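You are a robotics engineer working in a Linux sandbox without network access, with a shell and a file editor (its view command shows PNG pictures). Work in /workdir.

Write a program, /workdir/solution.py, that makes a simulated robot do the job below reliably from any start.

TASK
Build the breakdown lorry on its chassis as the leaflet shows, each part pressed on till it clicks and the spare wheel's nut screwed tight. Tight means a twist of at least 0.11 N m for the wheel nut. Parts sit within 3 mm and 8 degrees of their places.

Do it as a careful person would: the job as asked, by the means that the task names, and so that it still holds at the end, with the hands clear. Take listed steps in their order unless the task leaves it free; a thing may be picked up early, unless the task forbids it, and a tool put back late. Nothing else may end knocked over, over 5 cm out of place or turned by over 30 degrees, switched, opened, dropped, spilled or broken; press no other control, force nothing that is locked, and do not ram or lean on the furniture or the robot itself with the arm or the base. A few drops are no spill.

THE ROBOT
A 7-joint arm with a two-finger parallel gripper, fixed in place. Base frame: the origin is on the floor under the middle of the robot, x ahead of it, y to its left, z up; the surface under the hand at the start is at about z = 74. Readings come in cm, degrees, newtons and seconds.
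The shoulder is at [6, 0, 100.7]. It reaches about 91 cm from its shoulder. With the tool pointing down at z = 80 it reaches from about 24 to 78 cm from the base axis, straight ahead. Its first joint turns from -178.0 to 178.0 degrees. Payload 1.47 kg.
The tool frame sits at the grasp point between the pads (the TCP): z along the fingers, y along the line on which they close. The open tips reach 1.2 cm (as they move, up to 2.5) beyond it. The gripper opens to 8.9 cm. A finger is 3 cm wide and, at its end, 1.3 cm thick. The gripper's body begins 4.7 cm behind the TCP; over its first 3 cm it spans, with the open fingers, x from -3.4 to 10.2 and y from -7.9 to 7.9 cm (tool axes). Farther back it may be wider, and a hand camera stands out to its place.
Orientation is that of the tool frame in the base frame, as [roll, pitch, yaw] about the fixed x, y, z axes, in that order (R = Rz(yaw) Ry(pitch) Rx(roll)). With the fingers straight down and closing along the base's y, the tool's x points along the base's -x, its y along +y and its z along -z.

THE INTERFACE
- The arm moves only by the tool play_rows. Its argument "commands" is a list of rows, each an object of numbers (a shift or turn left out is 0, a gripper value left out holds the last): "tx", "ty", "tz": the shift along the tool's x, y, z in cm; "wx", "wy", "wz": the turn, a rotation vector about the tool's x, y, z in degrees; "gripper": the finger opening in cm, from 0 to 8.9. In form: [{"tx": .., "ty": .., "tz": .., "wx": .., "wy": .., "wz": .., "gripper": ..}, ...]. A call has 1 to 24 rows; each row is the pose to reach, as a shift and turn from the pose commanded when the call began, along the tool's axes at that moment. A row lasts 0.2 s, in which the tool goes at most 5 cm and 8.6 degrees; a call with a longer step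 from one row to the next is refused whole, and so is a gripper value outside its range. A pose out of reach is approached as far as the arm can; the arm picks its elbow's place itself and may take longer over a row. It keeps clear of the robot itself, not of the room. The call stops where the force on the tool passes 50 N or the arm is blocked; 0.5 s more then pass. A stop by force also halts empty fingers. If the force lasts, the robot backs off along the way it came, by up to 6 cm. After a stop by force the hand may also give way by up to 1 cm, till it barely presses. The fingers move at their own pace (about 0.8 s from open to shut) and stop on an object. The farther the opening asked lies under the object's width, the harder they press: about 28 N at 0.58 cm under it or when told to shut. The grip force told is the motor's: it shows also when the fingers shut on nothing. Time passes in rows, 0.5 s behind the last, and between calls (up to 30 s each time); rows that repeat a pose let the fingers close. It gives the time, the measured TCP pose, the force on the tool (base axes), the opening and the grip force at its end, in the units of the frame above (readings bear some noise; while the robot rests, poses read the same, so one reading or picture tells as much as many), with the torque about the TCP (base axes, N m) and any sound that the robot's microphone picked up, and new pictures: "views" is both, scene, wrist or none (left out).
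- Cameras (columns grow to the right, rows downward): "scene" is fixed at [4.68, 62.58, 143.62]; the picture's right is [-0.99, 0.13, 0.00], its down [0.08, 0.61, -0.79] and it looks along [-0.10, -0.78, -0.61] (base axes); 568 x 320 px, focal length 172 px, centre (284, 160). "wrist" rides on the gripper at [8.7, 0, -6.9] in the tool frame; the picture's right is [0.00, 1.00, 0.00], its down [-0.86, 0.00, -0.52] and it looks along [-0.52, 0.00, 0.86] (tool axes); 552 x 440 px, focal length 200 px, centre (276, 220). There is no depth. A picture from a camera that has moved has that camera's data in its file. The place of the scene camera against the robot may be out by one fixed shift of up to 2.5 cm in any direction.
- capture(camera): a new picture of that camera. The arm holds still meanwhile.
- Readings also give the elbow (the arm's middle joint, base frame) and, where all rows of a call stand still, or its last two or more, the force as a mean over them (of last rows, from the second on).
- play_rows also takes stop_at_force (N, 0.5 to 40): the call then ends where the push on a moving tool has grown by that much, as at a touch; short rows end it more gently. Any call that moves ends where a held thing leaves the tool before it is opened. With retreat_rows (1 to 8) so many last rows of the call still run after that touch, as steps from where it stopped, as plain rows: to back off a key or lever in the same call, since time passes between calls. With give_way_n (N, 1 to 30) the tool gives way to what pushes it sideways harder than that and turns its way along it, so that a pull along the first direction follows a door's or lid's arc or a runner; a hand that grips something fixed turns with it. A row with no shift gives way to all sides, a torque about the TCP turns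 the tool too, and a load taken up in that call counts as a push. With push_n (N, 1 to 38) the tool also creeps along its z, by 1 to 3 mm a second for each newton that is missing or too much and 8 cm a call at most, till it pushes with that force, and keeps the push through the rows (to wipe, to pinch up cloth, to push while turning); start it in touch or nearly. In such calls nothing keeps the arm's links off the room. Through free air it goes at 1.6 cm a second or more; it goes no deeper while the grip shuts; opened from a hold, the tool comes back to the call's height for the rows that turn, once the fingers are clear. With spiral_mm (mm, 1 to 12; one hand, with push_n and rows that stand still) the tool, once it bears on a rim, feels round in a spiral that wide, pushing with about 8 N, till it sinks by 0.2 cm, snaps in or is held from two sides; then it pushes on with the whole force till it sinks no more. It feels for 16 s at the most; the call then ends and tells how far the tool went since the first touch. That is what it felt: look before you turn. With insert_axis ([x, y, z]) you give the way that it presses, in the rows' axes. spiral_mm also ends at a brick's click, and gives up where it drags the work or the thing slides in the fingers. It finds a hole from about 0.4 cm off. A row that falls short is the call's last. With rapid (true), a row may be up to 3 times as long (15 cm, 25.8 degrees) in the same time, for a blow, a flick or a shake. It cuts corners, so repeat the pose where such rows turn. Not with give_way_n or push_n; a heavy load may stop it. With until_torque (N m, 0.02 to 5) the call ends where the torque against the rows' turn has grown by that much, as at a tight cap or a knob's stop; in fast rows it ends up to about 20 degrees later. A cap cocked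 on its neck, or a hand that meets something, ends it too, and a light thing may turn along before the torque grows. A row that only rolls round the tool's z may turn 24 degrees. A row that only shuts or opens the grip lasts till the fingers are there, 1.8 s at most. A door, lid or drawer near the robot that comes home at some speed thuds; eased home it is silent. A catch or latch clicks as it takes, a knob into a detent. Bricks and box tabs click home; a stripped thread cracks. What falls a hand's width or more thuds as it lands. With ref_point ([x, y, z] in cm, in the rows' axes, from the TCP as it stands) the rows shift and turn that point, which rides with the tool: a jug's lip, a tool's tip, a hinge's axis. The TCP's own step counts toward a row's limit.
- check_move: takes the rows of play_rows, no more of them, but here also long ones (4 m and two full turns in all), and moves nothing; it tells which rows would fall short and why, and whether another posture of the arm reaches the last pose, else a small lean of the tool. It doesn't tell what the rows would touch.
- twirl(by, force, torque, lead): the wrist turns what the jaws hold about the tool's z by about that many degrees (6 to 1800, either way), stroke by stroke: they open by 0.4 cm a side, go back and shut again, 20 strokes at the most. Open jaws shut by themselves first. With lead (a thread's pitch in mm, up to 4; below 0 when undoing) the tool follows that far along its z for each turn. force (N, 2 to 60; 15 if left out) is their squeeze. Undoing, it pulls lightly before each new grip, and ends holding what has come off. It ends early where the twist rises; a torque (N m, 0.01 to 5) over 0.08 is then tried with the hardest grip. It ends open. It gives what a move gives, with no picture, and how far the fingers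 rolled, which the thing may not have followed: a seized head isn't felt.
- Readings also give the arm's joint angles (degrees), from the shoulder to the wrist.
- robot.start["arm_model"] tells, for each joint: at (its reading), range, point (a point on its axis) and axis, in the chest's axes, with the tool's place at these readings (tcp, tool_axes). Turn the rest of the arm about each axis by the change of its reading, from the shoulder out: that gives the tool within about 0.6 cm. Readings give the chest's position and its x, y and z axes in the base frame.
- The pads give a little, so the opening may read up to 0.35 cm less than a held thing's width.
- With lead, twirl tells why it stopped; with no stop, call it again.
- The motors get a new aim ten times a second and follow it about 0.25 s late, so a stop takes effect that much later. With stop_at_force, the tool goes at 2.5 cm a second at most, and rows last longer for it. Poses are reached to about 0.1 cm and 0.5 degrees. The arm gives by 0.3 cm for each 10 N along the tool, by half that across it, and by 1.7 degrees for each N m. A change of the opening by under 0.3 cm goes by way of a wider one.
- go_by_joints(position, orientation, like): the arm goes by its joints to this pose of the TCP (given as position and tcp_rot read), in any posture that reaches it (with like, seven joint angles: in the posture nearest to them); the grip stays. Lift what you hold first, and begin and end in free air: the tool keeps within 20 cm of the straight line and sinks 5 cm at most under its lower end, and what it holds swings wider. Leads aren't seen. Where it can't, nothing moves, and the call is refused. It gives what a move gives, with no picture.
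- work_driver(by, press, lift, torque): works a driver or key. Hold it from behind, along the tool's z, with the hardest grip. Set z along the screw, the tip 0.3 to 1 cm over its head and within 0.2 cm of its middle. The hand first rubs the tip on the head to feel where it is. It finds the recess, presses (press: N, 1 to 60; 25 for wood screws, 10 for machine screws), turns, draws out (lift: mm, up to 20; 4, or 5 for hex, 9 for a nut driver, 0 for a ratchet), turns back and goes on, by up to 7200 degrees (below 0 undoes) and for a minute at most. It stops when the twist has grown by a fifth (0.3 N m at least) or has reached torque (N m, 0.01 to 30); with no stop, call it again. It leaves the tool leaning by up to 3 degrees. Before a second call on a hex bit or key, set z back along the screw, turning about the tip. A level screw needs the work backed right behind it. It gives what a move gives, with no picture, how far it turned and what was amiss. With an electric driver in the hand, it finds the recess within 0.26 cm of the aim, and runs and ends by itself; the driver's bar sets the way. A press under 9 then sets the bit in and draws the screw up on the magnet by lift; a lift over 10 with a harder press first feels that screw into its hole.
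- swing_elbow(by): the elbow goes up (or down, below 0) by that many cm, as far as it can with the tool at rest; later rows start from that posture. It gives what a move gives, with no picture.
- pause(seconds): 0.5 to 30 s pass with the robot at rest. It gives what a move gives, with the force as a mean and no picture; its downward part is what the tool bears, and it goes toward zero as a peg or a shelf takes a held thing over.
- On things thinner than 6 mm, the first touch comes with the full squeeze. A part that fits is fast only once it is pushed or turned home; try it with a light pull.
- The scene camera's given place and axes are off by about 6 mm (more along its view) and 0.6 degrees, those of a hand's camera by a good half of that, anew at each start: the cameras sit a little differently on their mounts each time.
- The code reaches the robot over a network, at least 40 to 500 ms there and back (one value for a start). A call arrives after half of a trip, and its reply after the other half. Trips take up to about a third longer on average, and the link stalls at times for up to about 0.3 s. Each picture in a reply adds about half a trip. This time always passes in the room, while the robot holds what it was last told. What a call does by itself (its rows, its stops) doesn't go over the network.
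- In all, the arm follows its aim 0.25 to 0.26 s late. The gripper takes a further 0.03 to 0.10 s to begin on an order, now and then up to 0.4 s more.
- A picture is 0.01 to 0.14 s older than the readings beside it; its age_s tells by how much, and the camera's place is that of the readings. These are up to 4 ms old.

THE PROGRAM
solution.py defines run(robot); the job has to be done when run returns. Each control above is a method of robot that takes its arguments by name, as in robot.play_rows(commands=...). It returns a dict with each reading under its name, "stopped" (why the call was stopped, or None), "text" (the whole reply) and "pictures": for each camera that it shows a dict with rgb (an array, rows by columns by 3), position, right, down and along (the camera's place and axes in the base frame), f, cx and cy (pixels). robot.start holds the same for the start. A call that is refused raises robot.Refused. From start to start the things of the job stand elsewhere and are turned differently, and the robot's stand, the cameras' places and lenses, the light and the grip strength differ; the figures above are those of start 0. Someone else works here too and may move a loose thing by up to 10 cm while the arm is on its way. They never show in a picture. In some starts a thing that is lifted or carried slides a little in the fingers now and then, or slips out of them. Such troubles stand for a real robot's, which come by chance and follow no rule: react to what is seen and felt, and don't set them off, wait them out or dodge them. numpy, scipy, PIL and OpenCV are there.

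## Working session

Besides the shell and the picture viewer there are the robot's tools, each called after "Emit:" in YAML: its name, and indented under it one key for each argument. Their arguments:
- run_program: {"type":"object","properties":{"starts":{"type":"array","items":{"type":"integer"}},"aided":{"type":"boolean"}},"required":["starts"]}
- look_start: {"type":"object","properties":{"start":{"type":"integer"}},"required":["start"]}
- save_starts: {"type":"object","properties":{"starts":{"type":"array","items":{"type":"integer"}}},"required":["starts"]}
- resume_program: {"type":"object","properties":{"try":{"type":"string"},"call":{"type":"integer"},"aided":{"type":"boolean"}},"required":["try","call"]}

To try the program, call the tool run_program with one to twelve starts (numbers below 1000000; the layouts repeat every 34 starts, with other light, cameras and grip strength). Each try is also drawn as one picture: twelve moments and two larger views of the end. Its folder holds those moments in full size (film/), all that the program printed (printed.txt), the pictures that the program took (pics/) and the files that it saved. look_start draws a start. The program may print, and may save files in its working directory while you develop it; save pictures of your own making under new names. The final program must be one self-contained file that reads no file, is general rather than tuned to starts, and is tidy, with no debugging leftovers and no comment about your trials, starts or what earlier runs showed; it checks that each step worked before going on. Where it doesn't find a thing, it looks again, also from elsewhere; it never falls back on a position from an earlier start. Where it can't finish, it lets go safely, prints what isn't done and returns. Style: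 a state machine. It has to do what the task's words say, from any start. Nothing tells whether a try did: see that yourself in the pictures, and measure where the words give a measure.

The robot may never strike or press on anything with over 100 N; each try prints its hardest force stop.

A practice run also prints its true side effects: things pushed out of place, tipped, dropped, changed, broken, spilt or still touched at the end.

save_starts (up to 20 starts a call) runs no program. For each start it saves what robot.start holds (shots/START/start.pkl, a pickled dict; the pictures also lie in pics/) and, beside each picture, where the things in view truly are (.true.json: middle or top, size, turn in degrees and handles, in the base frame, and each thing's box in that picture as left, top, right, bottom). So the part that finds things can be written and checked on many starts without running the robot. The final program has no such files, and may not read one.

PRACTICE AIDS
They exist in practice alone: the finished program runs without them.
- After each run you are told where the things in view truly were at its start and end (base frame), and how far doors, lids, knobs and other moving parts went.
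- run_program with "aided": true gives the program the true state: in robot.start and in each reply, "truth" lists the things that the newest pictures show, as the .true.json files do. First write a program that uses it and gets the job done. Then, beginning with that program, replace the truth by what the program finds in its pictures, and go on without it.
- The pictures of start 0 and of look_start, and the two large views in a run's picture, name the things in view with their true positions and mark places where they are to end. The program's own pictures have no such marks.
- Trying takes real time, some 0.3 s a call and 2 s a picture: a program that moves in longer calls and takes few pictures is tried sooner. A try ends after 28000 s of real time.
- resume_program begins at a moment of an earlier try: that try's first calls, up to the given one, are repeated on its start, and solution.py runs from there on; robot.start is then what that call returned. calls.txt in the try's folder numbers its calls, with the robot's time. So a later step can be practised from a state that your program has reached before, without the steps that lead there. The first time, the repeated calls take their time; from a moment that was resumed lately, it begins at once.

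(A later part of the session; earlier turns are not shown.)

```bash
cd /workdir; cat src/c_arm.py src/d_sight.py
```

```text
# ------------------------------------------------------------------- the arm

OPEN = 8.9
STAND_OFF = pose(-5.5 * Z)
FOREARM_GIRTH = 10.8
CAMERA_MOUNT = pose((8.66, 0, -6.95), rot((-24.42, -24.42, 87.62)))


def tip_reach(gap):
    """How far the fingertips stand out beyond the tool point; the fingers swing on 5.5 cm links."""
    return np.sqrt(5.5 ** 2 - (gap / 2 - 0.9) ** 2) - 3.0


def finger_solids(gap):
    tip, solids = tip_reach(gap), []
    for s in SIDES:
        outline = [(0.6, 1.0), (1.25, 1.4), (1.6, 3.9), (3.4, 5.6), (3.4, 9), (0.3, 9), (0.3, 3.9)]
        solids.append(("black", box(3.0, (s * gap / 2, s * (gap / 2 + 0.62)), (tip - 3.9, tip))))
        solids.append(("black", np.array([(a * (0.6 if back < 3 else 1.5), s * (gap / 2 + out), tip - back)
                                          for a in SIDES for out, back in outline])))
    return solids


def body_clearance(points):
    """The least distance of points (tool frame) from the gripper's body, the camera and the box opposite it."""
    x, y, z = points[:, 0], np.abs(points[:, 1]), points[:, 2]
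    body = np.maximum.reduce([-3.5 - x, x - 10.4, y - 7.9, z + 4.7])
    return np.minimum(body, np.maximum.reduce([-6.2 - x, x, y - 3, z + 7.5])).min()


def hand_clearance(points, shut, opened):
    """The least distance of points (tool frame) from the hand, its fingers anywhere between two gaps."""
    if not len(points):
        return np.inf
    x, y, z = points[:, 0], np.abs(points[:, 1]), points[:, 2]
    back = tip_reach(shut) - z
    wedge = (y - opened / 2 - np.minimum(0.65 + 0.5 * np.maximum(back, 0), 3.5)) * 0.9
    finger = np.maximum.reduce([np.abs(x) - 1.5, shut / 2 - y, wedge, -back])
    return min(finger.min(), body_clearance(points) - 0.3)


def hand_corners(shut, opened):
    return np.vstack([box(3.0, opened + 1.3, (0, tip_reach(shut))), box((-3.5, 10.4), 15.8, (-12, -4.7)), (-6.2, 0, -7.5)])


def hand_outline(gap):
    """Points a few cm apart that bound the fingertips, the gripper's body and the wrist."""
    grids = [((-1.5, 1.5), (-5, -1.7, 1.7, 5), [tip_reach(gap)]), ((-3.5, 1, 5.7, 10.4), (-7.9, -4, 0, 4, 7.9), (-4.7, -12)),
             ((-5, 0, 5), (-5, 0, 5), (-18, -25)), ([-6.2], [0], (-7.5, -13))]
    return np.array([point for grid in grids for point in itertools.product(*grid)])


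class Blocked(Exception):
    """A move did not get where it should."""


class Dropped(Exception):
    """The held part has left the fingers."""


class Arm:
    """Kinematics and moves. Every move is reckoned from the measured pose."""

    def __init__(self, robot):
        self.robot = robot
        model, chest = robot.start["arm_model"], np.array(robot.start["chest position"])
        self.rest, self.limits = np.array(model["at"]), np.array(model["range"]) + (5, -5)
        self.pivots, self.axes = model["point"] + chest, unit(np.array(model["axis"]))
        tool_axes = Rotation.from_matrix(np.array(model["tool_axes"]).T).as_matrix()
        self.rest_pose = pose(model["tcp"] + chest, tool_axes)
        self.shoulder, elbow, wrist = self.pivots[[1, 3, 5]]
        self.full_stretch = np.linalg.norm(elbow - self.shoulder) + np.linalg.norm(wrist - elbow)
        local = apply(inv(self.rest_pose), wrist)
        self.wrist_back, self.wrist_aside = -local[2], np.hypot(*local[:2])
        self.sounds = Counter()
        self._read(robot.start)

    def _read(self, reply):
        self.reply = reply
        self.pose = pose(reply["position"], Rotation.from_euler("xyz", reply["tcp_rot"], degrees=True).as_matrix())
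        self.gap, self.joints = reply["finger_gap"], np.array(reply["joint angles"])
        self.sounds.update({sound: str(reply.get("heard")).count(sound) for sound in ("snap", "pop")})
        return reply

    def call(self, control, **arguments):
        try:
            reply = self._read(getattr(self.robot, control)(**arguments))
        except self.robot.Refused as refusal:
            raise Blocked(f"{control} was refused: {refusal}") from None
        if "left the tool" in reply["text"]:
            raise Dropped()
        return reply

    def forward(self, joints):
        """The tool's pose, and a point on each joint's axis and its direction."""
        chain, pivots, axes = np.eye(4), [], []
        for pivot, axis, angle in zip(self.pivots, self.axes, joints - self.rest):
            pivots.append(apply(chain, pivot))
            axes.append(chain[:3, :3] @ axis)
            turn = rot(axis * angle)
            chain = chain @ pose(pivot - turn @ pivot, turn)
        return chain @ self.rest_pose, np.array(pivots), np.array(axes)

    def wrist(self, tool):
        """Where the tool's axis passes the wrist, seen from the shoulder."""
        return tool[:3, 3] - self.wrist_back * tool[:3, 2] - self.shoulder

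    def wrist_joint(self, tool):
        """The wrist joint, which lies beside the tool's axis, seen from the shoulder."""
        wrist, axis = self.wrist(tool), tool[:3, 2]
        return wrist - self.wrist_aside * unit(wrist - axis * (wrist @ axis))

    def spare_reach(self, tool):
        return self.full_stretch - np.linalg.norm(self.wrist_joint(tool))

    def forearm(self, tool):
        """The centres of two balls that hold the wrist and the bulge of the forearm."""
        return self.shoulder + np.outer((1, 0.85), self.wrist_joint(tool)) + np.outer((0, 2), Z)

    def solve(self, target, at_ease=True):
        """Joint angles for a pose with the elbow up, or None where the arm cannot come there, or not at ease."""
        wrist = self.wrist(target)
        if self.spare_reach(target) < 0.35 or np.hypot(*wrist[:2]) < 19:
            return None
        bearing = heading(wrist)
        level = aligning(target[:3, 2], -Z) @ target[:3, 0]
        joints = np.array([bearing, 10, 0, 100, 0, 70, np.clip(wrap(bearing - heading(level)), -170, 170)])
        ease = np.array([1, 1, 0.2, 1, 1, 1, 1])
        for _ in range(40):
            now, pivots, axes = self.forward(joints)
            error = np.r_[target[:3, 3] - now[:3, 3], 30 * np.radians(rotvec(target @ inv(now)))]
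            if np.linalg.norm(error) < 0.03:
                return joints if not at_ease or joints[3] > 27 and joints[5] > 8 and abs(joints[2]) < 15 else None
            jacobian = np.c_[np.cross(axes, now[:3, 3] - pivots), 30 * axes].T * ease
            step = np.degrees(jacobian.T @ np.linalg.solve(jacobian @ jacobian.T + 4 * np.eye(6), error)) * ease
            joints = np.clip(joints + step / max(1, np.abs(step).max() / 25), *self.limits.T)
        return None

    def within_reach(self, target):
        """The pose, drawn in towards the robot or pushed out as far as it takes to reach it."""
        outward = unit((target[:3, 3] - self.shoulder) * (1, 1, 0))
        way = -outward if np.hypot(*(target[:3, 3] - self.shoulder)[:2]) > 45 else outward
        for distance in np.arange(0, 24, 1.5):
            if self.solve(shifted(target, way * distance)) is not None:
                return shifted(target, way * distance)
        raise Blocked("out of reach")

    def play(self, path, gap=None, **options):
        """Plays the poses of a path as rows, in as many calls as it takes."""
        views = options.pop("views", "none")
        for first in range(0, len(path), 20):
            rows = []
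            for target in path[first:first + 20]:
                local = inv(self.pose) @ target
                row = dict(zip(("tx", "ty", "tz", "wx", "wy", "wz"), np.r_[local[:3, 3], rotvec(local)].tolist()))
                rows.append(row if gap is None else {**row, "gripper": float(np.clip(gap, 0, OPEN))})
            last = first + 20 >= len(path)
            self.call("play_rows", commands=rows, views=views if last else "none", **options)
            if self.reply["stopped"] or not last and apart(self.pose, path[first + 19])[0] > 1:
                break
        return self.reply

    @staticmethod
    def line(start, end, pace=3.5):
        distance, angle = apart(start, end)
        count = int(max(distance / pace, angle / 7.5)) + 1
        twist = np.r_[end[:3, 3] - start[:3, 3], rotvec(end @ inv(start))]
        return [nudged(start, twist * k / count) for k in range(1, count + 1)]

    def arc(self, start, end):
        """A path round the robot's base; the wrist turns the way that its joints allow."""
        joints, goal = self.joints, self.solve(end, at_ease=False)
        if goal is None:
            raise Blocked("out of reach")
        a, b = start[:3, 3] - self.shoulder, end[:3, 3] - self.shoulder
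        off_start = rotvec(start @ inv(self.forward(joints)[0]))
        dense = []
        for t in np.linspace(0, 1, 121)[1:]:
            radius = np.hypot(*a[:2]) * (1 - t) + np.hypot(*b[:2]) * t
            at = rot(Z * (heading(a) + t * wrap(heading(b) - heading(a)))) @ (radius, 0, a[2] * (1 - t) + b[2] * t)
            turn = rot(off_start * (1 - t)) @ self.forward(joints + t * (goal - joints))[0][:3, :3]
            dense.append(pose(self.shoulder + at, turn))
        path = [start]
        for here, ahead in zip(dense, dense[1:]):
            distance, angle = apart(path[-1], ahead)
            if distance > 3.6 or angle > 7:
                path.append(here)
        return path[1:] + [end]

    def follow(self, path, gap=None, **options):
        """Plays a path to its end, or raises Blocked."""
        self.play(path + path[-1:], gap, **options)
        distance, angle = apart(self.pose, path[-1])
        if self.reply["stopped"] or distance > 0.8 or angle > 3:
            raise Blocked(self.reply["stopped"] or f"the arm fell short by {distance:.1f} cm and {angle:.0f} degrees")

    def move(self, target, gap=None, pace=3.5, **options):
        self.follow(self.line(self.pose, target, pace), gap, **options)

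    def settle(self, target, tolerance=0.05):
        """Takes up the small error that is left after a move."""
        for _ in range(3):
            distance, angle = apart(self.pose, target)
            if distance < tolerance and angle < 0.35:
                break
            self.move(target, pace=1)

    def set_gap(self, gap, **options):
        self.play([self.pose] * 4, gap, **options)

    def unfold(self, target):
        """Goes by the joints into the plain elbow-up posture."""
        target = self.within_reach(target)
        angles = Rotation.from_matrix(target[:3, :3]).as_euler("xyz", degrees=True)
        self.call("go_by_joints", position=target[:3, 3].tolist(), orientation=angles.tolist(),
                  like=self.solve(target).tolist())



# ---------------------------------------------------- fitting shapes to pictures

GAMMA = 2.2


class Camera:
    """The wrist camera; its mount on the hand is refined by calibration."""

    def __init__(self):
        self.mount = CAMERA_MOUNT

    def aimed(self, point, yaw, distance, lean=0, row=-0.25):
        """The tool pose that shows a point from that distance; row is its slope below the optical axis."""
        turn = facing_down(yaw) @ rot(Y * lean)
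        return pose(point - turn @ apply(self.mount, distance * unit(np.array([0, row, 1]))), turn)


class View:
    """One wrist picture."""

    def __init__(self, camera, picture, tool, gap):
        self.camera, self.tool, self.gap, self.rgb = camera, tool, gap, picture["rgb"]
        self.f, self.centre = picture["f"], np.array([picture["cx"], picture["cy"]]) - 0.5
        self.log = np.log(cv2.GaussianBlur(self.rgb.astype(np.float32), (0, 0), 0.6) + 25)
        self.fingers = Shape(finger_solids(gap), 9)
        self.frame = np.zeros(self.rgb.shape[:2], np.uint8)
        self.frame[3:int(0.8 * len(self.frame)), 3:-3] = 1
        self.free = self.frame > cv2.dilate(self.cover([(self.fingers, tool)]), np.ones((7, 7)))

    @property
    def pose(self):
        return self.tool @ self.camera.mount

    @property
    def eye(self):
        return self.pose[:3, 3]

    @cached_property
    def paints(self):
        """How well each pixel matches each paint, taking the table for neutral."""
        r, g, b = np.moveaxis(self.log[::4, ::4], 2, 0)
        neutral = self.free[::4, ::4] & (r - b < 0.5) & (np.abs(g - (r + b) / 2 - 0.03) < 0.09) & (g > 4.5)
        white = np.median(self.rgb[::4, ::4][neutral], axis=0) if neutral.sum() > 200 else np.array([190, 168, 138])
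        r, g, b = np.moveaxis((np.exp(self.log) - 25) / white.astype(np.float32), 2, 0)
        light = np.maximum(np.maximum(r, g), b)
        chroma = (r - g + 1j * ((r + g) / 2 - b)) / (light + 0.08)
        maps = []
        for near, far, width, (dark, bright), worth in PAINTS.values():
            near, run = complex(*near), complex(*far) - complex(*near)
            place = (chroma - near) / run
            off = np.abs(place - np.clip(place.real, 0, 1)) * abs(run) / width
            maps.append(worth * np.exp(-off ** 2 / 2) * np.clip(np.minimum(light - dark, bright - light) * 4 + 0.7, 0, 1))
        maps = np.array(maps, np.float16)
        glare = self.rgb.min(2) > 225
        maps[:, glare] = np.maximum(maps[:, glare], 0.5)
        return maps

    @cached_property
    def bare(self):
        return self.paints[[COLOURS.index("tray"), COLOURS.index("table")]].astype(np.float32).max(0)

    @cached_property
    def grain(self):
        """The strength and doubled angle of the edges near each pixel, as a complex number."""
        gradient = (cv2.Sobel(self.log, -1, 1, 0) + 1j * cv2.Sobel(self.log, -1, 0, 1)) / 8
        square, power = (gradient ** 2).sum(2), (np.abs(gradient) ** 2).sum(2)
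        real, imaginary, power = (cv2.GaussianBlur(layer, (0, 0), 1.0) for layer in (square.real, square.imag, power))
        return (real + 1j * imaginary) / (power + 0.08 ** 2)

    def project(self, points):
        local = apply(inv(self.pose), points)
        return local[..., :2] / np.maximum(local[..., 2:], 0.5) * self.f + self.centre

    def cover(self, bodies):
        """The mask of the pixels that some (shape, pose) pairs cover."""
        mask = np.zeros_like(self.frame)
        for shape, at in bodies:
            for corners in shape.solids:
                cv2.fillConvexPoly(mask, cv2.convexHull(self.project(apply(at, corners)).round().astype(np.int32)), 1)
        return mask

    @staticmethod
    def pick(image, pixels):
        """The image's values at the nearest pixels."""
        column = np.clip(pixels[..., 0] + 0.5, 0, image.shape[1] - 1).astype(int)
        return image[np.clip(pixels[..., 1] + 0.5, 0, image.shape[0] - 1).astype(int), column]

    def shows(self, points, others=()):
        """Which points are in the picture and hidden neither by the hand nor by the other (shape, pose) pairs."""
        pixels, local = self.project(points), apply(inv(self.tool), points)
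        shown = self.pick(self.free, pixels)
        between_pads = ~shown & (self.pick(self.frame, pixels) > 0) & (local[:, 2] < tip_reach(self.gap) + 1)
        shown[between_pads] = ~self.fingers.hides(local[between_pads], self.camera.mount[:3, 3], -0.03)
< truncated lines 314-328 >
...] - scale[:, :-2], axis=2) for scale in (colours, np.exp(GAMMA * colours))]


def crowding(pixels, length):
    """How many edges run close together at each of their samples."""
    if not len(pixels):
        return 1
    column, row = (pixels - pixels.min(0) + 4).astype(int).T
    ink = np.zeros((row.max() + 5, column.max() + 5))
    np.add.at(ink, (row, column), length)
    return np.maximum(3.5 * cv2.GaussianBlur(ink, (0, 0), 1.4)[row, column], 1)


class Edges:
    """The edges of a shape that a view should show, each with the nearest edge found in the picture."""

    def __init__(self, view, shape, at, reach, others=()):
        index, outline = shape.edges_seen(apply(inv(at), view.eye))
        shown = view.shows(apply(at, shape.edge[index]), others)
        index, outline = index[shown], outline[shown]
        self.points = apply(at, shape.edge[index])
        pixels = view.project(self.points)
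        along = view.project(self.points + 0.01 * shape.along[index] @ at[:3, :3].T) - pixels
        normals = unit(along)[:, ::-1] * (1, -1)
        length = np.minimum(np.linalg.norm(along, axis=1) * 100 * shape.length[index], 3)
        self.size = length / crowding(pixels, length) * np.where(outline, 1, 0.6)
        local = apply(inv(view.pose), self.points)
        slope = np.c_[normals, -(normals * local[:, :2]).sum(1) / local[:, 2]] * view.f / local[:, 2:]
        self.slope = slope @ view.pose[:3, :3].T
        self.aligned = (view.pick(view.grain, pixels) * (normals @ (1, -1j)) ** 2)
        self.steps = np.arange(-reach, reach + 0.01, 0.5)
        self.contrast, linear = view.contrast(pixels, normals, reach) if len(index) else np.zeros((2, 0, len(self.steps) + 2))
        self._search(linear, self.contrast[:, 1:-1], self.steps, reach)

    def _search(self, linear, relative, steps, reach):
        """Blur leaves the peak of the linear change in place; the relative change tells how strong the edge is."""
        before, here, after = linear[:, :-2], linear[:, 1:-1], linear[:, 2:]
        merit = ((here >= before) & (here > after)) * np.sqrt(relative) * np.exp(-(steps / reach) ** 2)
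        best = np.arange(len(merit)), merit.argmax(1)
        bend = np.minimum(before[best] - 2 * here[best] + after[best], -1e-6)
        self.offset = steps[best[1]] + np.clip(0.25 * (before[best] - after[best]) / bend, -0.5, 0.5)
        self.strength = np.where(merit[best] > 0, relative[best], 0)

    def weights(self, scale):
        return self.size * np.clip(self.strength / 0.15 - 0.2, 0, 1) / (1 + (self.offset / scale) ** 2)

    def jacobian(self, origin):
        """Pixels moved per cm of shift and per degree of turn about the origin."""
        return np.c_[self.slope, np.radians(np.cross(self.points - origin, self.slope))]

    def merit(self, origin, twists):
        """For each twist of the shape, how much contrast its edges would lie on."""
        gain = self.size[:, None] * self.contrast / (self.contrast + 0.15)
        gain[:, [0, -1]] = gain.mean(1, keepdims=True)
        jacobian, merits = self.jacobian(origin), []
        for some in np.array_split(twists, len(twists) // 500 + 1):
            step = np.clip(np.rint(2 * (jacobian @ some.T - self.steps[0])) + 1, 0, gain.shape[1] - 1)
            merits.append(np.take_along_axis(gain, step.astype(int), 1).sum(0))
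        return np.concatenate(merits)

    def support(self):
        """The length of edge that the picture confirms."""
        aligned = np.clip(self.aligned.real / (np.abs(self.aligned) + 1e-3) * 1.5 - 0.3, 0, 1)
        return self.size @ (aligned * np.clip(self.strength / 0.08 - 0.3, 0, 1) * np.exp(-(self.offset / 1.1) ** 2))


def stiffness(spread, axes=np.eye(3), lever=np.zeros(3)):
    """A prior on twists, from its standard deviations along and about some axes at a lever from the origin."""
    frame = np.kron(np.eye(len(spread) // 3), axes.T)
    frame[:3, 3:6] = axes.T @ np.radians(np.cross(np.eye(3), lever)).T
    return frame.T @ np.diag(np.array(spread, float) ** -2) @ frame


def twist_from(anchor, at):
    return np.r_[at[:3, 3] - anchor[:3, 3], rotvec(at @ inv(anchor))]


def twist_grid(spans, count=9):
    return np.array(list(itertools.product(*[np.linspace(-span, span, count if span else 1) for span in spans])))


def snap_to(views, shape, at, twists, others=(), reach=12):
    """The best of many twists of a pose."""
    merit = sum(Edges(view, shape, at, reach, others).merit(at[:3, 3], twists) for view in views)
    return nudged(at, twists[merit.argmax()])


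def confirmed(seen):
    return sum(edges.support() for edges in seen) / (sum(edges.size.sum() for edges in seen) + 10)


def fit(views, shape, start, prior, others=(), reaches=(4, 3, 2, 1.5, 1.5)):
    """The pose near start at which the shape's edges lie on those of the pictures, and the share confirmed."""
    at = start
    for reach in reaches:
        seen = [Edges(view, shape, at, reach, others) for view in views]
        normal, pull = prior.copy(), -prior @ twist_from(start, at)
        for edges in seen:
            jacobian = edges.jacobian(at[:3, 3])
            weighted = jacobian.T * edges.weights(reach / 3)
            normal, pull = normal + weighted @ jacobian, pull + weighted @ edges.offset
        at = nudged(at, np.linalg.solve(normal, pull))
    return at, confirmed(seen)


def track(views, shape, start, others):
    """Follows a thing that may have been pushed a little over the table. Returns its pose and the share confirmed."""
    prior, fits = stiffness((0.3, 0.3, 0.001, 0.001, 0.001, 0.5)), []
    for twists, reach in ((twist_grid((0.3, 0.3, 0, 0, 0, 0.8), 5), 8), (twist_grid((1.2, 1.2, 0, 0, 0, 3), 13), 20)):
        fits.append(fit(views, shape, snap_to(views, shape, start, twists, others, reach), prior, others, (3, 2, 1.5, 1.5)))
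        if fits[-1][1] > 0.5:
            break
    return max(fits, key=lambda pair: pair[1])


def calibrate(views, lorry, chassis):
    """Fits the lorry and the camera's mount together. Returns the chassis' pose and the share confirmed."""
    camera, start, first_mount = views[0].camera, chassis, views[0].camera.mount
    alone = []
    for view in views:
        at = snap_to([view], lorry, chassis, twist_grid((1.2, 1.2, 0.9, 0, 0, 2.4)), reach=18)
        at = snap_to([view], lorry, at, twist_grid((0.4, 0.4, 0.4, 0, 0, 0.8), 7), reach=8)
        alone.append(fit([view], lorry, at, stiffness((1, 1, 1, 0.1, 0.1, 1)))[0])
    prior = stiffness((9, 9, 0.02, 0.01, 0.01, 9, 0.3, 0.3, 0.3, 0.1, 0.1, 0.1))
    for reach in (2, 3, 2, 2, 1.5, 1.5):
        seen = [Edges(view, lorry, at, reach) for view, at in zip(views, alone)]
        normal, pull = prior.copy(), -prior @ np.r_[twist_from(start, chassis), twist_from(first_mount, camera.mount)]
        for view, edges, at in zip(views, seen, alone):
            by_chassis = edges.jacobian(chassis[:3, 3])
            jacobian = np.c_[by_chassis, -edges.jacobian(view.eye) @ np.kron(np.eye(2), view.tool[:3, :3])]
            weighted = jacobian.T * edges.weights(reach / 3)
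            normal += weighted @ jacobian
            pull += weighted @ (edges.offset + by_chassis @ twist_from(chassis, at))
        step = np.linalg.solve(normal, pull)
        chassis, camera.mount = nudged(chassis, step[:6]), nudged(camera.mount, step[6:])
        alone = [chassis] * len(views)
    return chassis, confirmed(seen)


def patches(view, shape, at, others):
    """For the face samples that a view shows: their area in pixels, how well each has its paint, how bare each looks."""
    index = shape.skin_seen(apply(inv(at), view.eye))
    index = index[view.shows(apply(at, shape.skin[index]), others)]
    points = apply(at, shape.skin[index])
    sight, pixels = view.eye - points, view.project(points)
    facing = (unit(sight) * (shape.skin_normal[index] @ at[:3, :3].T)).sum(1)
    colours = view.pick(np.moveaxis(view.paints, 0, 2), pixels).astype(float)
    return (facing * (0.3 * view.f) ** 2 / (sight ** 2).sum(1),
            colours[range(len(index)), shape.skin_colour[index]], view.pick(view.bare, pixels))


def stands_out(views, shape, at, others):
    """How much of the band round a shape's outline is bare table or tray, or belongs to something known."""
    bare = []
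    for view in views:
        outline = view.cover([(shape, at)])
        band = (cv2.dilate(outline, np.ones((9, 9))) > cv2.dilate(outline, np.ones((5, 5)))) & view.free
        bare.append(np.maximum(view.bare[band], 0.6 * view.cover(others)[band]))
    return np.concatenate(bare + [[0]]).mean()


def judge(views, shape, at, others=()):
    """How well the pictures bear out a shape at a pose: a score from 0 to 1, and the weight of the evidence."""
    seen = [Edges(view, shape, at, 1.5, others) for view in views]
    area, match, bare = np.hstack([patches(view, shape, at, others) for view in views])
    score = confirmed(seen) ** 0.6 * (area @ match / (area.sum() + 1e-6)) ** 0.4
    weight = sum(edges.support() - 0.4 * edges.size.sum() for edges in seen)
    return score, weight + 0.25 * area @ np.log((match + 0.2) / (np.maximum(bare, 0.3) + 0.2))


def likeness(view, clear, shape, turn, places):
    """A quick verdict on a shape in one attitude at many places: the sum of matches and the count of samples."""
    directions, edges, runs, faces, paints = shape.aspects
    local = (view.pose[:3, :3].T @ turn).astype(np.float32)
    origins = apply(inv(view.pose), places).astype(np.float32)
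    aspect = ((origins + local @ shape.middle) @ local @ directions.T).argmin(1)
    points = (np.concatenate([edges, faces], 1).astype(np.float32) @ local.T)[aspect] + origins[:, None]
    flat = points[..., :2] / np.maximum(points[..., 2:], 1)
    height, width = clear.shape
    column, row = np.moveaxis((flat * view.f + (view.centre + 0.5).astype(np.float32)).astype(np.int32), 2, 0)
    pixel = np.clip(row, 0, height - 1) * width + np.clip(column, 0, width - 1)
    count = edges.shape[1]
    run = (runs.astype(np.float32) @ local.T)[aspect]
    run = run[..., 0] + 1j * run[..., 1] - (flat[:, :count, 0] + 1j * flat[:, :count, 1]) * run[..., 2]
    on_edge = -(view.grain.take(pixel[:, :count]) * run.conj() ** 2).real / (np.abs(run) ** 2 + 1e-3)
    on_face = view.paints.take(paints[aspect] * height * width + pixel[:, count:])
    shown = clear.take(pixel)
    return (np.c_[on_edge, on_face] * shown).sum(1), shown.sum(1)


def likely_poses(sights, shape, attitudes, cells, count):
    """The best few poses of a shape over cells of a surface. A sight is a view, its clear pixels and its cells."""
    poses, merits = [], []
    for attitude in attitudes:
        at = shifted(attitude, apply(attitude, shape.middle) * (-1, -1, 0))
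        total, samples = np.zeros(len(cells)), np.full(len(cells), 12.0)
        for view, clear, mine in sights:
            matches, shown = likeness(view, clear, shape, at[:3, :3], cells[mine] + at[:3, 3])
            total[mine] += matches
            samples[mine] += shown
        poses.append(at)
        merits.append(total / samples)
    merits, found = np.array(merits), []
    turns = np.array(poses)[:, :3, :3]
    for _ in range(count):
        attitude, cell = np.unravel_index(merits.argmax(), merits.shape)
        found.append((merits[attitude, cell], shifted(poses[attitude], cells[cell])))
        alike = (turns * turns[attitude]).sum((1, 2)) > 1 + 2 * np.cos(np.radians(40))
        near = np.linalg.norm(cells - cells[cell], axis=1) < 0.5 * shape.radius + 0.5
        merits[np.ix_(alike, near)] = -1
        merits[:, near] -= 0.025
    return [at for merit, at in found if merit > max(0.25, found[0][0] - 0.25)]


def foot_roll(views, at, others=()):
    """How far the square foot of a stack is turned from a pose."""
    prior, others = stiffness((0.1, 0.1, 0.1, 0.01, 0.01, 30)), [*others, (STACK_STEM, at)]
    fits = [fit(views, STACK_FOOT, at @ spin(Z, guess), prior, others, (3, 2, 1.5, 1.5)) for guess in range(-36, 37, 12)]
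    rolls = [((heading((inv(at) @ found)[:, 0]) + 45) % 90 - 45, share) for found, share in fits if share > 0.3]
    return max(rolls, key=lambda pair: pair[1] - 0.004 * abs(pair[0]), default=(0, 0))[0]


class Hold:
    """How a part sits between the pads: its pose in the tool frame, and its edges as they looked when it was gripped."""

    def __init__(self, view, shape, held):
        self.shape, self.first, self.pose = shape, held, held
        self.pivot = Z * (tip_reach(view.gap) - 0.6)
        at = view.tool @ held
        eye = apply(inv(at), view.eye)
        surface = apply(at, np.vstack([shape.skin[shape.skin_seen(eye)], shape.edge[shape.edges_seen(eye)[0]]]))
        mask = cv2.dilate(view.cover([(shape, at)]), np.ones((3, 3))) & view.frame & (np.abs(view.grain) > 0.3)
        pixels = np.argwhere(mask)[:, ::-1]
        depth = apply(inv(view.pose), surface[KDTree(view.project(surface)).query(pixels)[1]])[:, 2:]
        points = apply(view.pose, np.c_[(pixels - view.centre) / view.f, np.ones(len(pixels))] * depth)
        beside = [view.shows(points + s * 0.1 * view.tool[:3, 1]) for s in SIDES]
        chosen = np.flatnonzero(beside[0] & beside[1])
        chosen = chosen[::len(chosen) // 900 + 1]
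        self.points, self.grain = apply(inv(view.tool), points[chosen]), view.pick(view.grain, pixels[chosen])

    def update(self, view):
        """Follows the part if it has slid down or swung between the pads. Returns how well it is recognised."""
        down = unit(-view.tool[2, :3] * (1, 0, 1))
        slides = np.array([a * down + b * X for a in np.arange(-0.3, 1.6, 0.06) for b in (0, -0.15, 0.15, -0.3, 0.3)])
        motions, matches = [], []
        for swing in np.arange(-25, 26):
            turn = pose(self.pivot) @ spin(Y, swing) @ pose(-self.pivot)
            pixels = view.project(apply(view.tool, apply(turn, self.points) + slides[:, None]))
            match = (view.pick(view.grain, pixels) @ self.grain.conj()).real / ((np.abs(self.grain) ** 2).sum() + 1)
            cost = 0.004 * abs(swing) + 0.05 * np.linalg.norm(slides, axis=1) + 0.25 * np.abs(np.cross(slides, down)[:, 1])
            motions.append(shifted(turn, slides[(match - cost).argmax()]))
            matches.append((match - cost).max())
        now = view.pick(view.grain, view.project(apply(view.tool @ self.pose @ inv(self.first), self.points)))
        unmoved = (now @ self.grain.conj()).real / ((np.abs(self.grain) ** 2).sum() + 1)
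        moved = motions[np.argmax(matches)] @ self.first
        before, after = (judge([view], self.shape, view.tool @ held)[0] for held in (self.pose, moved))
        if max(matches) > unmoved + 0.04 and after > before - 0.12:
            self.pose = moved
            return max(matches)
        return max(unmoved, before - 0.25)

    def follow_roll(self, view):
        """Follows a stack that has rolled about its own axis."""
        roll = spin(Z, foot_roll([view], view.tool @ self.pose))
        self.first, self.pose = self.first @ roll, self.pose @ roll
```

```bash
cd /workdir; cat src/e_bench.py
```

```text
# ----------------------------------------------------------------- the bench

CELL = 0.6
GRID = np.stack(np.meshgrid(np.arange(-20, 105, CELL), np.arange(-100, 100, CELL), [TABLE], indexing="ij"), -1)[:, :, 0]
SEEN, SURE = 0.45, 0.56
CLEAR_LEAD = 30


def cell_of(points):
    return tuple(np.clip(np.rint((points - GRID[0, 0])[:, :2] / CELL).astype(int), 0, np.array(GRID.shape[:2]) - 1).T)


class Part:
    """A loose part, with the verdict on its latest sighting."""

    def __init__(self, kind, at, score=0.0, weight=0.0):
        self.kind, self.at, self.score, self.weight = kind, at, score, weight

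    @property
    def middle(self):
        return apply(self.at, self.kind.shape.middle)

    @property
    def body(self):
        return self.kind.shape, self.at

    def share_within(self, shape, at, skin):
        """How much of the part lies in a shape, or less than the skin outside it."""
        if np.linalg.norm(self.middle - apply(at, shape.middle)) > self.kind.shape.radius + shape.radius:
            return 0
        return (shape.depth(apply(inv(at) @ self.at, self.kind.shape.cloud[::3])) < skin).mean()

    def overlaps(self, other):
        return max(a.share_within(b.kind.hull, b.at, 0.05) for a, b in ((self, other), (other, self))) > 0.15


def largest_patches(mask, least_area):
    """Convex outlines, in grid indices, of the patches of a mask; the largest comes first."""
    mask = cv2.morphologyEx(mask.astype(np.uint8), cv2.MORPH_OPEN, np.ones((3, 3), np.uint8))
    outlines = [cv2.convexHull(o) for o in cv2.findContours(mask, cv2.RETR_EXTERNAL, cv2.CHAIN_APPROX_SIMPLE)[0]]
    return sorted([o for o in outlines if cv2.contourArea(o) * CELL ** 2 > least_area], key=cv2.contourArea)[::-1]


class Bench:
    """What is known of the table: the trays, the chassis with what is mounted on it, and the loose parts."""

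    def __init__(self):
        self.chassis = self.stand = self.table = None
        self.trays, self.loose, self.mirages, self.tried = [], [], [], []
        self.rebuild([])

    def rebuild(self, mounted):
        """Sets the (kind, place) pairs that the lorry consists of; the leaflet's other steps are left to do."""
        self.mounted = mounted
        self.built = Shape(chassis_solids() + [(colour, apply(at, corners)) for kind, at in mounted
                                               for colour, corners in kind.solids], 0.2)
        self.steps_left = [(KINDS[name], pose(place)) for name, place in LEAFLET
                           if not any(kind.name == name and np.allclose(at[:3, 3], place) for kind, at in mounted)]

    def mount(self, part, place):
        """Counts a loose part to the lorry."""
        self.loose.remove(part)
        self.tried.clear()
        self.rebuild(self.mounted + [(part.kind, place)])

    def dismiss(self, part):
        """Forgets a loose part, and is slower to believe in it there again."""
        self.loose.remove(part)
        self.mirages.append((part.kind, part.middle))

    # ---- what stands where

    def lorry(self):
        return [] if self.chassis is None else [(self.built, self.chassis), (UNDERCARRIAGE, self.chassis)]

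    def bodies(self, but=None):
        return self.lorry() + self.trays + [part.body for part in self.loose if part is not but]

    def points_near(self, point, reach, but=None):
        """Points on everything that stands within reach of a point, seen from above."""
        clouds = [apply(at, shape.cloud) for shape, at in self.bodies(but)
                  if np.hypot(*(apply(at, shape.middle) - point)[:2]) < reach + shape.radius]
        points = np.vstack(clouds + [np.zeros((0, 3))])
        return points[np.hypot(*(points - point)[:, :2].T) < reach]

    def relief(self, reach, but=None):
        """For each cell of the grid, the highest top within reach."""
        tops = np.full(GRID.shape[:2], TABLE, np.float32)
        points = self.points_near(GRID[0, 0], np.inf, but)
        np.maximum.at(tops, cell_of(points), points[:, 2])
        return cv2.dilate(tops, cv2.getStructuringElement(cv2.MORPH_ELLIPSE, (2 * round(reach / CELL) + 1,) * 2))

    def floor(self, points):
        on_tray = np.zeros(points.shape[:-1], bool)
        for rim, at in self.trays:
            on_tray |= (np.abs(apply(inv(at), points)[..., :2]) < rim.high[:2] - 0.4).all(-1)
        return TABLE + TRAY_FLOOR * on_tray

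    def by_leaflet(self, points):
        """The leaflet stands behind the place where the lorry was first seen."""
        if self.stand is None:
            return np.zeros(points.shape[:-1], bool)
        local = apply(inv(self.stand), points)
        behind = -np.sign(inv(self.stand)[1, 3]) * local[..., 1]
        return (behind > 19 + 0.25 * (points[..., 2] - TABLE)) & (np.abs(local[..., 0]) < 30) & (points[..., 2] < 103)

    def free_spots(self, part):
        """A few places within easy reach where a part can be put down well clear of everything else."""
        free = self.table & ~self.by_leaflet(GRID) & (self.relief(0, part) <= TABLE)
        room = cv2.distanceTransform(free.astype(np.uint8), cv2.DIST_L2, 5) * CELL
        merit = np.minimum(room, 11) - 0.4 * np.maximum(np.abs(np.linalg.norm(GRID[..., :2], axis=2) - 56) - 8, 0)
        merit -= 0.02 * np.linalg.norm(GRID - part.middle, axis=2) + 99 * (room < part.kind.shape.radius + 1.5)
        spots = []
        while len(spots) < 3 and merit.max() > -20:
            spot = GRID.reshape(-1, 3)[merit.argmax()]
            spots.append(np.r_[spot[:2], self.floor(spot)])
            merit[np.linalg.norm(GRID - spot, axis=2) < 12] = -99
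        return spots

    # ---- reading the pictures

    def plan_view(self, views, layer, height=0.0, bodies=()):
        """A layer of the pictures laid on the table and averaged; zero where none of them shows it."""
        total, weight = np.zeros(GRID.shape[:2]), np.full(GRID.shape[:2], 1e-12)
        for view in views:
            pixels = view.project(GRID + height * Z)
            share = view.pick(view.free > view.cover(bodies), pixels) / ((GRID - view.eye) ** 2).sum(2) ** 2
            total, weight = total + share * view.pick(layer(view), pixels), weight + share
        return total / weight

    def find_table(self, views):
        patches = largest_patches(self.plan_view(views, lambda view: view.bare) > 0.4, 1000)
        if patches:
            top = cv2.fillConvexPoly(np.zeros(GRID.shape[:2], np.uint8), patches[0], 1)
            self.table = cv2.erode(top, np.ones((5, 5))) > 0
        return bool(patches)

    def find_trays(self, views):
        green, neutral = COLOURS.index("tray"), COLOURS.index("table")
        greenness = self.plan_view(views, lambda view: view.paints[green] - view.paints[neutral], 0.8, self.lorry())
        self.trays = []
        for outline in largest_patches((greenness > 0) & self.table, 200):
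            (column, row), _, angle = cv2.minAreaRect(outline)
            centre = GRID[0, 0] + CELL * np.array([row, column, 0])
            near = sorted(views, key=lambda view: np.linalg.norm(view.eye - centre))[:6]
            fits = [track(near, TRAY_OUTLINE, pose(centre, rot(Z * (turn - angle))), self.lorry()) for turn in (0, 90)]
            self.trays.append((TRAY_RIM, max(fits, key=lambda pair: pair[1])[0]))

    def track_trays(self, views):
        others = self.lorry() + [part.body for part in self.loose]
        for k, (_, at) in enumerate(self.trays):
            if near := self.best_views(views, TRAY_OUTLINE, at, reach=40, least=0.5):
                moved, share = track(near, TRAY_OUTLINE, at, others)
                unmoved = confirmed([Edges(view, TRAY_OUTLINE, at, 1.5, others) for view in near])
                if share > max(0.5, unmoved + 0.2) and apart(at, moved)[0] > 0.55:
                    self.trays[k] = TRAY_RIM, moved

    def sights(self, views, cells, bodies):
        """Each view with its clear pixels and the cells for which it is among the three nearest."""
        clear = [view.free > view.cover(bodies) for view in views]
        distance = np.array([np.where(view.pick(mask, view.project(cells + Z)), np.linalg.norm(cells - view.eye, axis=1), np.inf)
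                             for view, mask in zip(views, clear)])
        chosen = (distance <= np.sort(distance, axis=0)[min(2, len(views) - 1)]) & (distance < 65)
        return [(view, mask, np.flatnonzero(mine)) for view, mask, mine in zip(views, clear, chosen) if mine.any()]

    @staticmethod
    def best_views(views, shape, at, others=(), reach=65, least=0.3):
        """The three views that show a shape best, from within reach and by no less than a share of it."""
        points, rated = apply(at, shape.skin[::len(shape.skin) // 30]), []
        for view in views:
            distance = np.linalg.norm(view.eye - apply(at, shape.middle))
            share = view.shows(points, others).mean() if distance < reach else 0
            rated += [(distance / share ** 2, view)] if share > least else []
        return [view for _, view in sorted(rated, key=lambda pair: pair[0])[:3]]

    def find_chassis(self, views):
        inner = cv2.erode(self.table.astype(np.uint8), np.ones((15, 15), np.uint8)) > 0
        dark = self.plan_view(views, lambda view: view.paints[COLOURS.index("black")], 3)
        cells = GRID[::2, ::2][(inner & (cv2.blur(dark, (45, 45)) > 0.06))[::2, ::2]] + DECK_HEIGHT * Z
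        if not len(cells):
            return False
        attitudes, found = [spin(Z, yaw) for yaw in range(0, 180, 4)], []
        for at in likely_poses(self.sights(views, cells, []), CHASSIS_OUTLINE, attitudes, cells, 3):
            near = self.best_views(views, self.built, at)
            for turn in (0, 180):
                guess = snap_to(near, self.built, at @ spin(Z, turn), twist_grid((1.2, 1.2, 0, 0, 0, 3)))
                guess = fit(near, self.built, guess, stiffness((1, 1, 0.001, 0.01, 0.01, 3)))[0]
                found.append((judge(near, self.built, guess)[0] + judge(near, CHASSIS_OUTLINE, guess)[0], guess))
        self.chassis = max(found, key=lambda pair: pair[0])[1] if found else None
        return bool(found)

    def busy(self, views, bodies):
        """The cells of the table on which all the pictures show something that is not yet accounted for."""
        def layer(view):
            return cv2.dilate(np.maximum(1.5 * np.abs(view.grain), 1 - 2 * view.bare).clip(0, 1), np.ones((5, 5)))

        local = np.abs(apply(inv(self.chassis), GRID)[..., :2])
        under_lorry = (local < (13, 6.8)).all(2) | (local < (15.3, 4)).all(2)
        return (self.plan_view(views, layer, 1.0, bodies) > 0.6) & self.table & ~self.by_leaflet(GRID) & ~under_lorry

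    @staticmethod
    def verdict(views, kind, at, others):
        score, weight = judge(views, kind.shape, at, others)
        return Part(kind, at, score ** 0.8 * stands_out(views, kind.shape, at, others) ** 0.2, weight)

    def sighting(self, views, kind, at, others):
        """A part fitted near a rough pose by sliding and turning it on its floor."""
        if not views:
            return Part(kind, at)
        at = snap_to(views, kind.shape, at, twist_grid((0.5, 0.5, 0, 0, 0, 9), 5), others, 6)
        at = fit(views, kind.shape, at, stiffness((1, 1, 0.003, 0.02, 0.02, 5)), others, (3, 2, 1.5))[0]
        return self.verdict(views, kind, at, others)

    def leaning(self, views, part, others):
        """A part fitted freely, since it may lean on something."""
        shape, at = part.kind.shape, part.at
        for spans, reach in (((0.8, 0.8, 0.8, 18, 18, 9), 14), ((0.3, 0.3, 0.3, 7, 7, 4), 7)):
            twists = twist_grid(spans, 5)
            twists[:, :3] += np.cross(np.radians(twists[:, 3:]), at[:3, 3] - apply(at, shape.middle))
            at = snap_to(views, shape, at, twists, others, reach)
        at = fit(views, shape, at, stiffness((1, 1, 1, 8, 8, 5)), others, (4, 3, 2, 1.5, 1.5))[0]
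        sunk = apply(at, shape.vertices)[:, 2].min() < TABLE - 0.3
        return Part(part.kind, at) if sunk else self.verdict(views, part.kind, at, others)

    def candidates(self, views, kinds, toppled, cells, masks, bodies):
        """Sightings of some kinds on some cells, upright only or lying anyhow; pixels under the masks are left out."""
        sights, found = self.sights(views, cells, masks), []
        for kind in sorted(set(kinds), key=lambda kind: kind.name):
            tinted = np.zeros(len(cells))
            for view, _, mine in sights:
                tint = cv2.dilate(view.paints[kind.paints].astype(np.float32).max(0), np.ones((9, 9)))
                tinted[mine] += view.pick(tint, view.project(cells[mine] + Z))
            keep = tinted > 0.4
            if not keep.any():
                continue
            kept = [(view, clear, (np.cumsum(keep) - 1)[mine[keep[mine]]]) for view, clear, mine in sights if keep[mine].any()]
            step = 10 if kind.shape.radius > 4 else 15
            attitudes = [spin(Z, yaw) @ rest for rest in (kind.rests if toppled else kind.rests[:1])
                         for yaw in range(0, 360 // kind.turns if abs(rest[2, 2]) > 0.99 else 360, step)]
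            for at in likely_poses(kept, kind.shape, attitudes, cells[keep], 3 + 2 * kinds.count(kind) + 3 * toppled):
                found.append(self.sighting(self.best_views(views, kind.shape, at, bodies), kind, at, bodies))
        return found

    def has_room(self, part):
        fixed = any(part.share_within(shape, at, -0.1) > 0.1 for shape, at in self.lorry() + self.trays)
        return not fixed and not any(part.overlaps(other) for other in self.loose)

    def accept(self, found, least):
        """Takes the best sightings of missing kinds for loose parts."""
        for part in sorted(found, key=lambda part: -part.score):
            misled = any(kind is part.kind and np.linalg.norm(part.middle - spot) < 2 for kind, spot in self.mirages)
            if part.score > least + 0.1 * misled and part.kind in self.missing() and self.has_room(part):
                self.loose.append(part)

    def find_parts(self, views, least):
        """Looks on the table for the missing parts: first for upright ones, then for ones that lie or lean anyhow."""
        found = []
        for toppled in (False, True):
            if self.missing():
                cells = GRID[self.busy(views, self.bodies())]
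                cells[:, 2] = self.floor(cells)
                found += self.candidates(views, self.missing(), toppled, cells, self.bodies(), self.bodies())
                self.accept(found, least if toppled else SURE)
        self.try_leaning(views, found, least)

    def find_on_lorry(self, views):
        over = (np.abs(apply(inv(self.chassis), GRID)[..., :2]) < (16, 6)).all(2)
        cells = np.vstack([np.c_[GRID[over][:, :2], self.relief(reach)[over]] for reach in (0.6, 1.8)])
        found = self.candidates(views, self.missing(), True, cells[cells[:, 2] > TABLE + 3], [], self.bodies())
        self.accept(found, SURE)
        self.try_leaning(views, found, SEEN + 0.05)

    def try_leaning(self, views, found, least):
        hopeful = [part for part in found if part.kind in self.missing() and part.score > 0.25
                   and not any(part.overlaps(other) for other in self.loose)]
        hopeful = sorted(hopeful, key=lambda part: -part.score)[:4]
        others = self.bodies()
        self.accept([self.leaning(self.best_views(views, *part.body, others), part, others) for part in hopeful], least + 0.05)

    def missing(self):
        """The kinds that the leaflet still asks for and that are not among the loose parts."""
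        kinds = [kind for kind, _ in self.steps_left]
        for part in self.loose:
            kinds.remove(part.kind)
        return kinds

    def review(self, views, least, wanted=None):
        """Checks the trays and loose parts that the pictures should show, and looks for the parts that are missing."""
        self.track_trays(views)
        for part in list(self.loose):
            others = self.bodies(but=part)
            if near := self.best_views(views, *part.body, others, 40, 0.7):
                sighting = self.sighting(near, part.kind, part.at, others)
                if sighting.score < (max(SEEN - 0.05, part.score - 0.25) if part is wanted else SEEN - 0.1):
                    self.loose.remove(part)
                elif sighting.score > SURE and np.linalg.norm(sighting.middle - part.middle) > 0.3:
                    part.at = sighting.at
        self.find_parts(views, least)

    def study(self, views, part, thorough):
        """Settles which way round a part lies, and how, from close pictures. Returns how clear the choice was."""
        kind, others = part.kind, self.bodies(but=part)
        floor, lowest = self.floor(part.middle), apply(part.at, kind.shape.vertices)[:, 2].min()
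        floor = floor if lowest < floor + 1.5 else lowest
        cells = GRID[np.linalg.norm((GRID - part.middle)[..., :2], axis=2) < 2.2] + Z * (floor - TABLE)
        starts = [part.at] + [found.at for found in self.candidates(views, [kind], True, cells, others, others)]
        rivals = [self.sighting(views, kind, at, others) for at in starts]
        best = max(rivals, key=lambda rival: rival.weight)
        rivals += [self.sighting(views, kind, kind.standing(attitude, best.middle, floor), others)
                   for attitude in kind.look_alikes(best.at)]
        rivals.sort(key=lambda rival: -rival.weight)
        for flat in rivals[:6 if thorough or rivals[0].score < SURE else 1]:
            free = self.leaning(views, flat, others)
            if between(free.at[2, :3], flat.at[2, :3]) > 5 or abs(free.middle[2] - flat.middle[2]) > 0.25:
                free.weight -= 10 + 0.05 * abs(free.weight)
                rivals.append(free)
        for rival in rivals:
            rival.weight += 15 * (rival.at[2, 2] > 0.99)
        rivals = sorted(rivals, key=lambda rival: -rival.weight)
        twin = min(kind.twins, key=lambda twin: apart(rivals[0].at @ twin, part.at)[1])
        part.at, part.score = rivals[0].at @ twin, rivals[0].score
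        return rivals[0].weight - max((rival.weight for rival in rivals if not kind.same(rival.at, part.at)), default=-np.inf)

    def shows_mounted(self, views, part, place):
        """The score of a part at a place on the lorry."""
        return judge(views, part.kind.shape, self.chassis @ place, self.bodies(but=part))[0]

    def still_mounted(self, views):
        """The mounted parts that the pictures show in their places, or cannot show."""
        bodies, kept = [(kind.shape, self.chassis @ place) for kind, place in self.mounted], []
        for body, pair in zip(bodies, self.mounted):
            others = [other for other in bodies if other is not body]
            hidden = sum(Edges(view, *body, 1.5, others).size.sum() for view in views) < 50 * len(views)
            kept += [pair] if hidden or judge(views, *body, others)[0] > 0.42 else []
        return kept

    def track_chassis(self, views, others):
        """Follows the small shifts of the chassis, which stands loose on the table. Returns whether it is seen."""
        at, share = track(views, self.built, self.chassis, others + self.bodies()[2:])
        if share > 0.38:
            self.chassis = at
        return share > 0.38
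```

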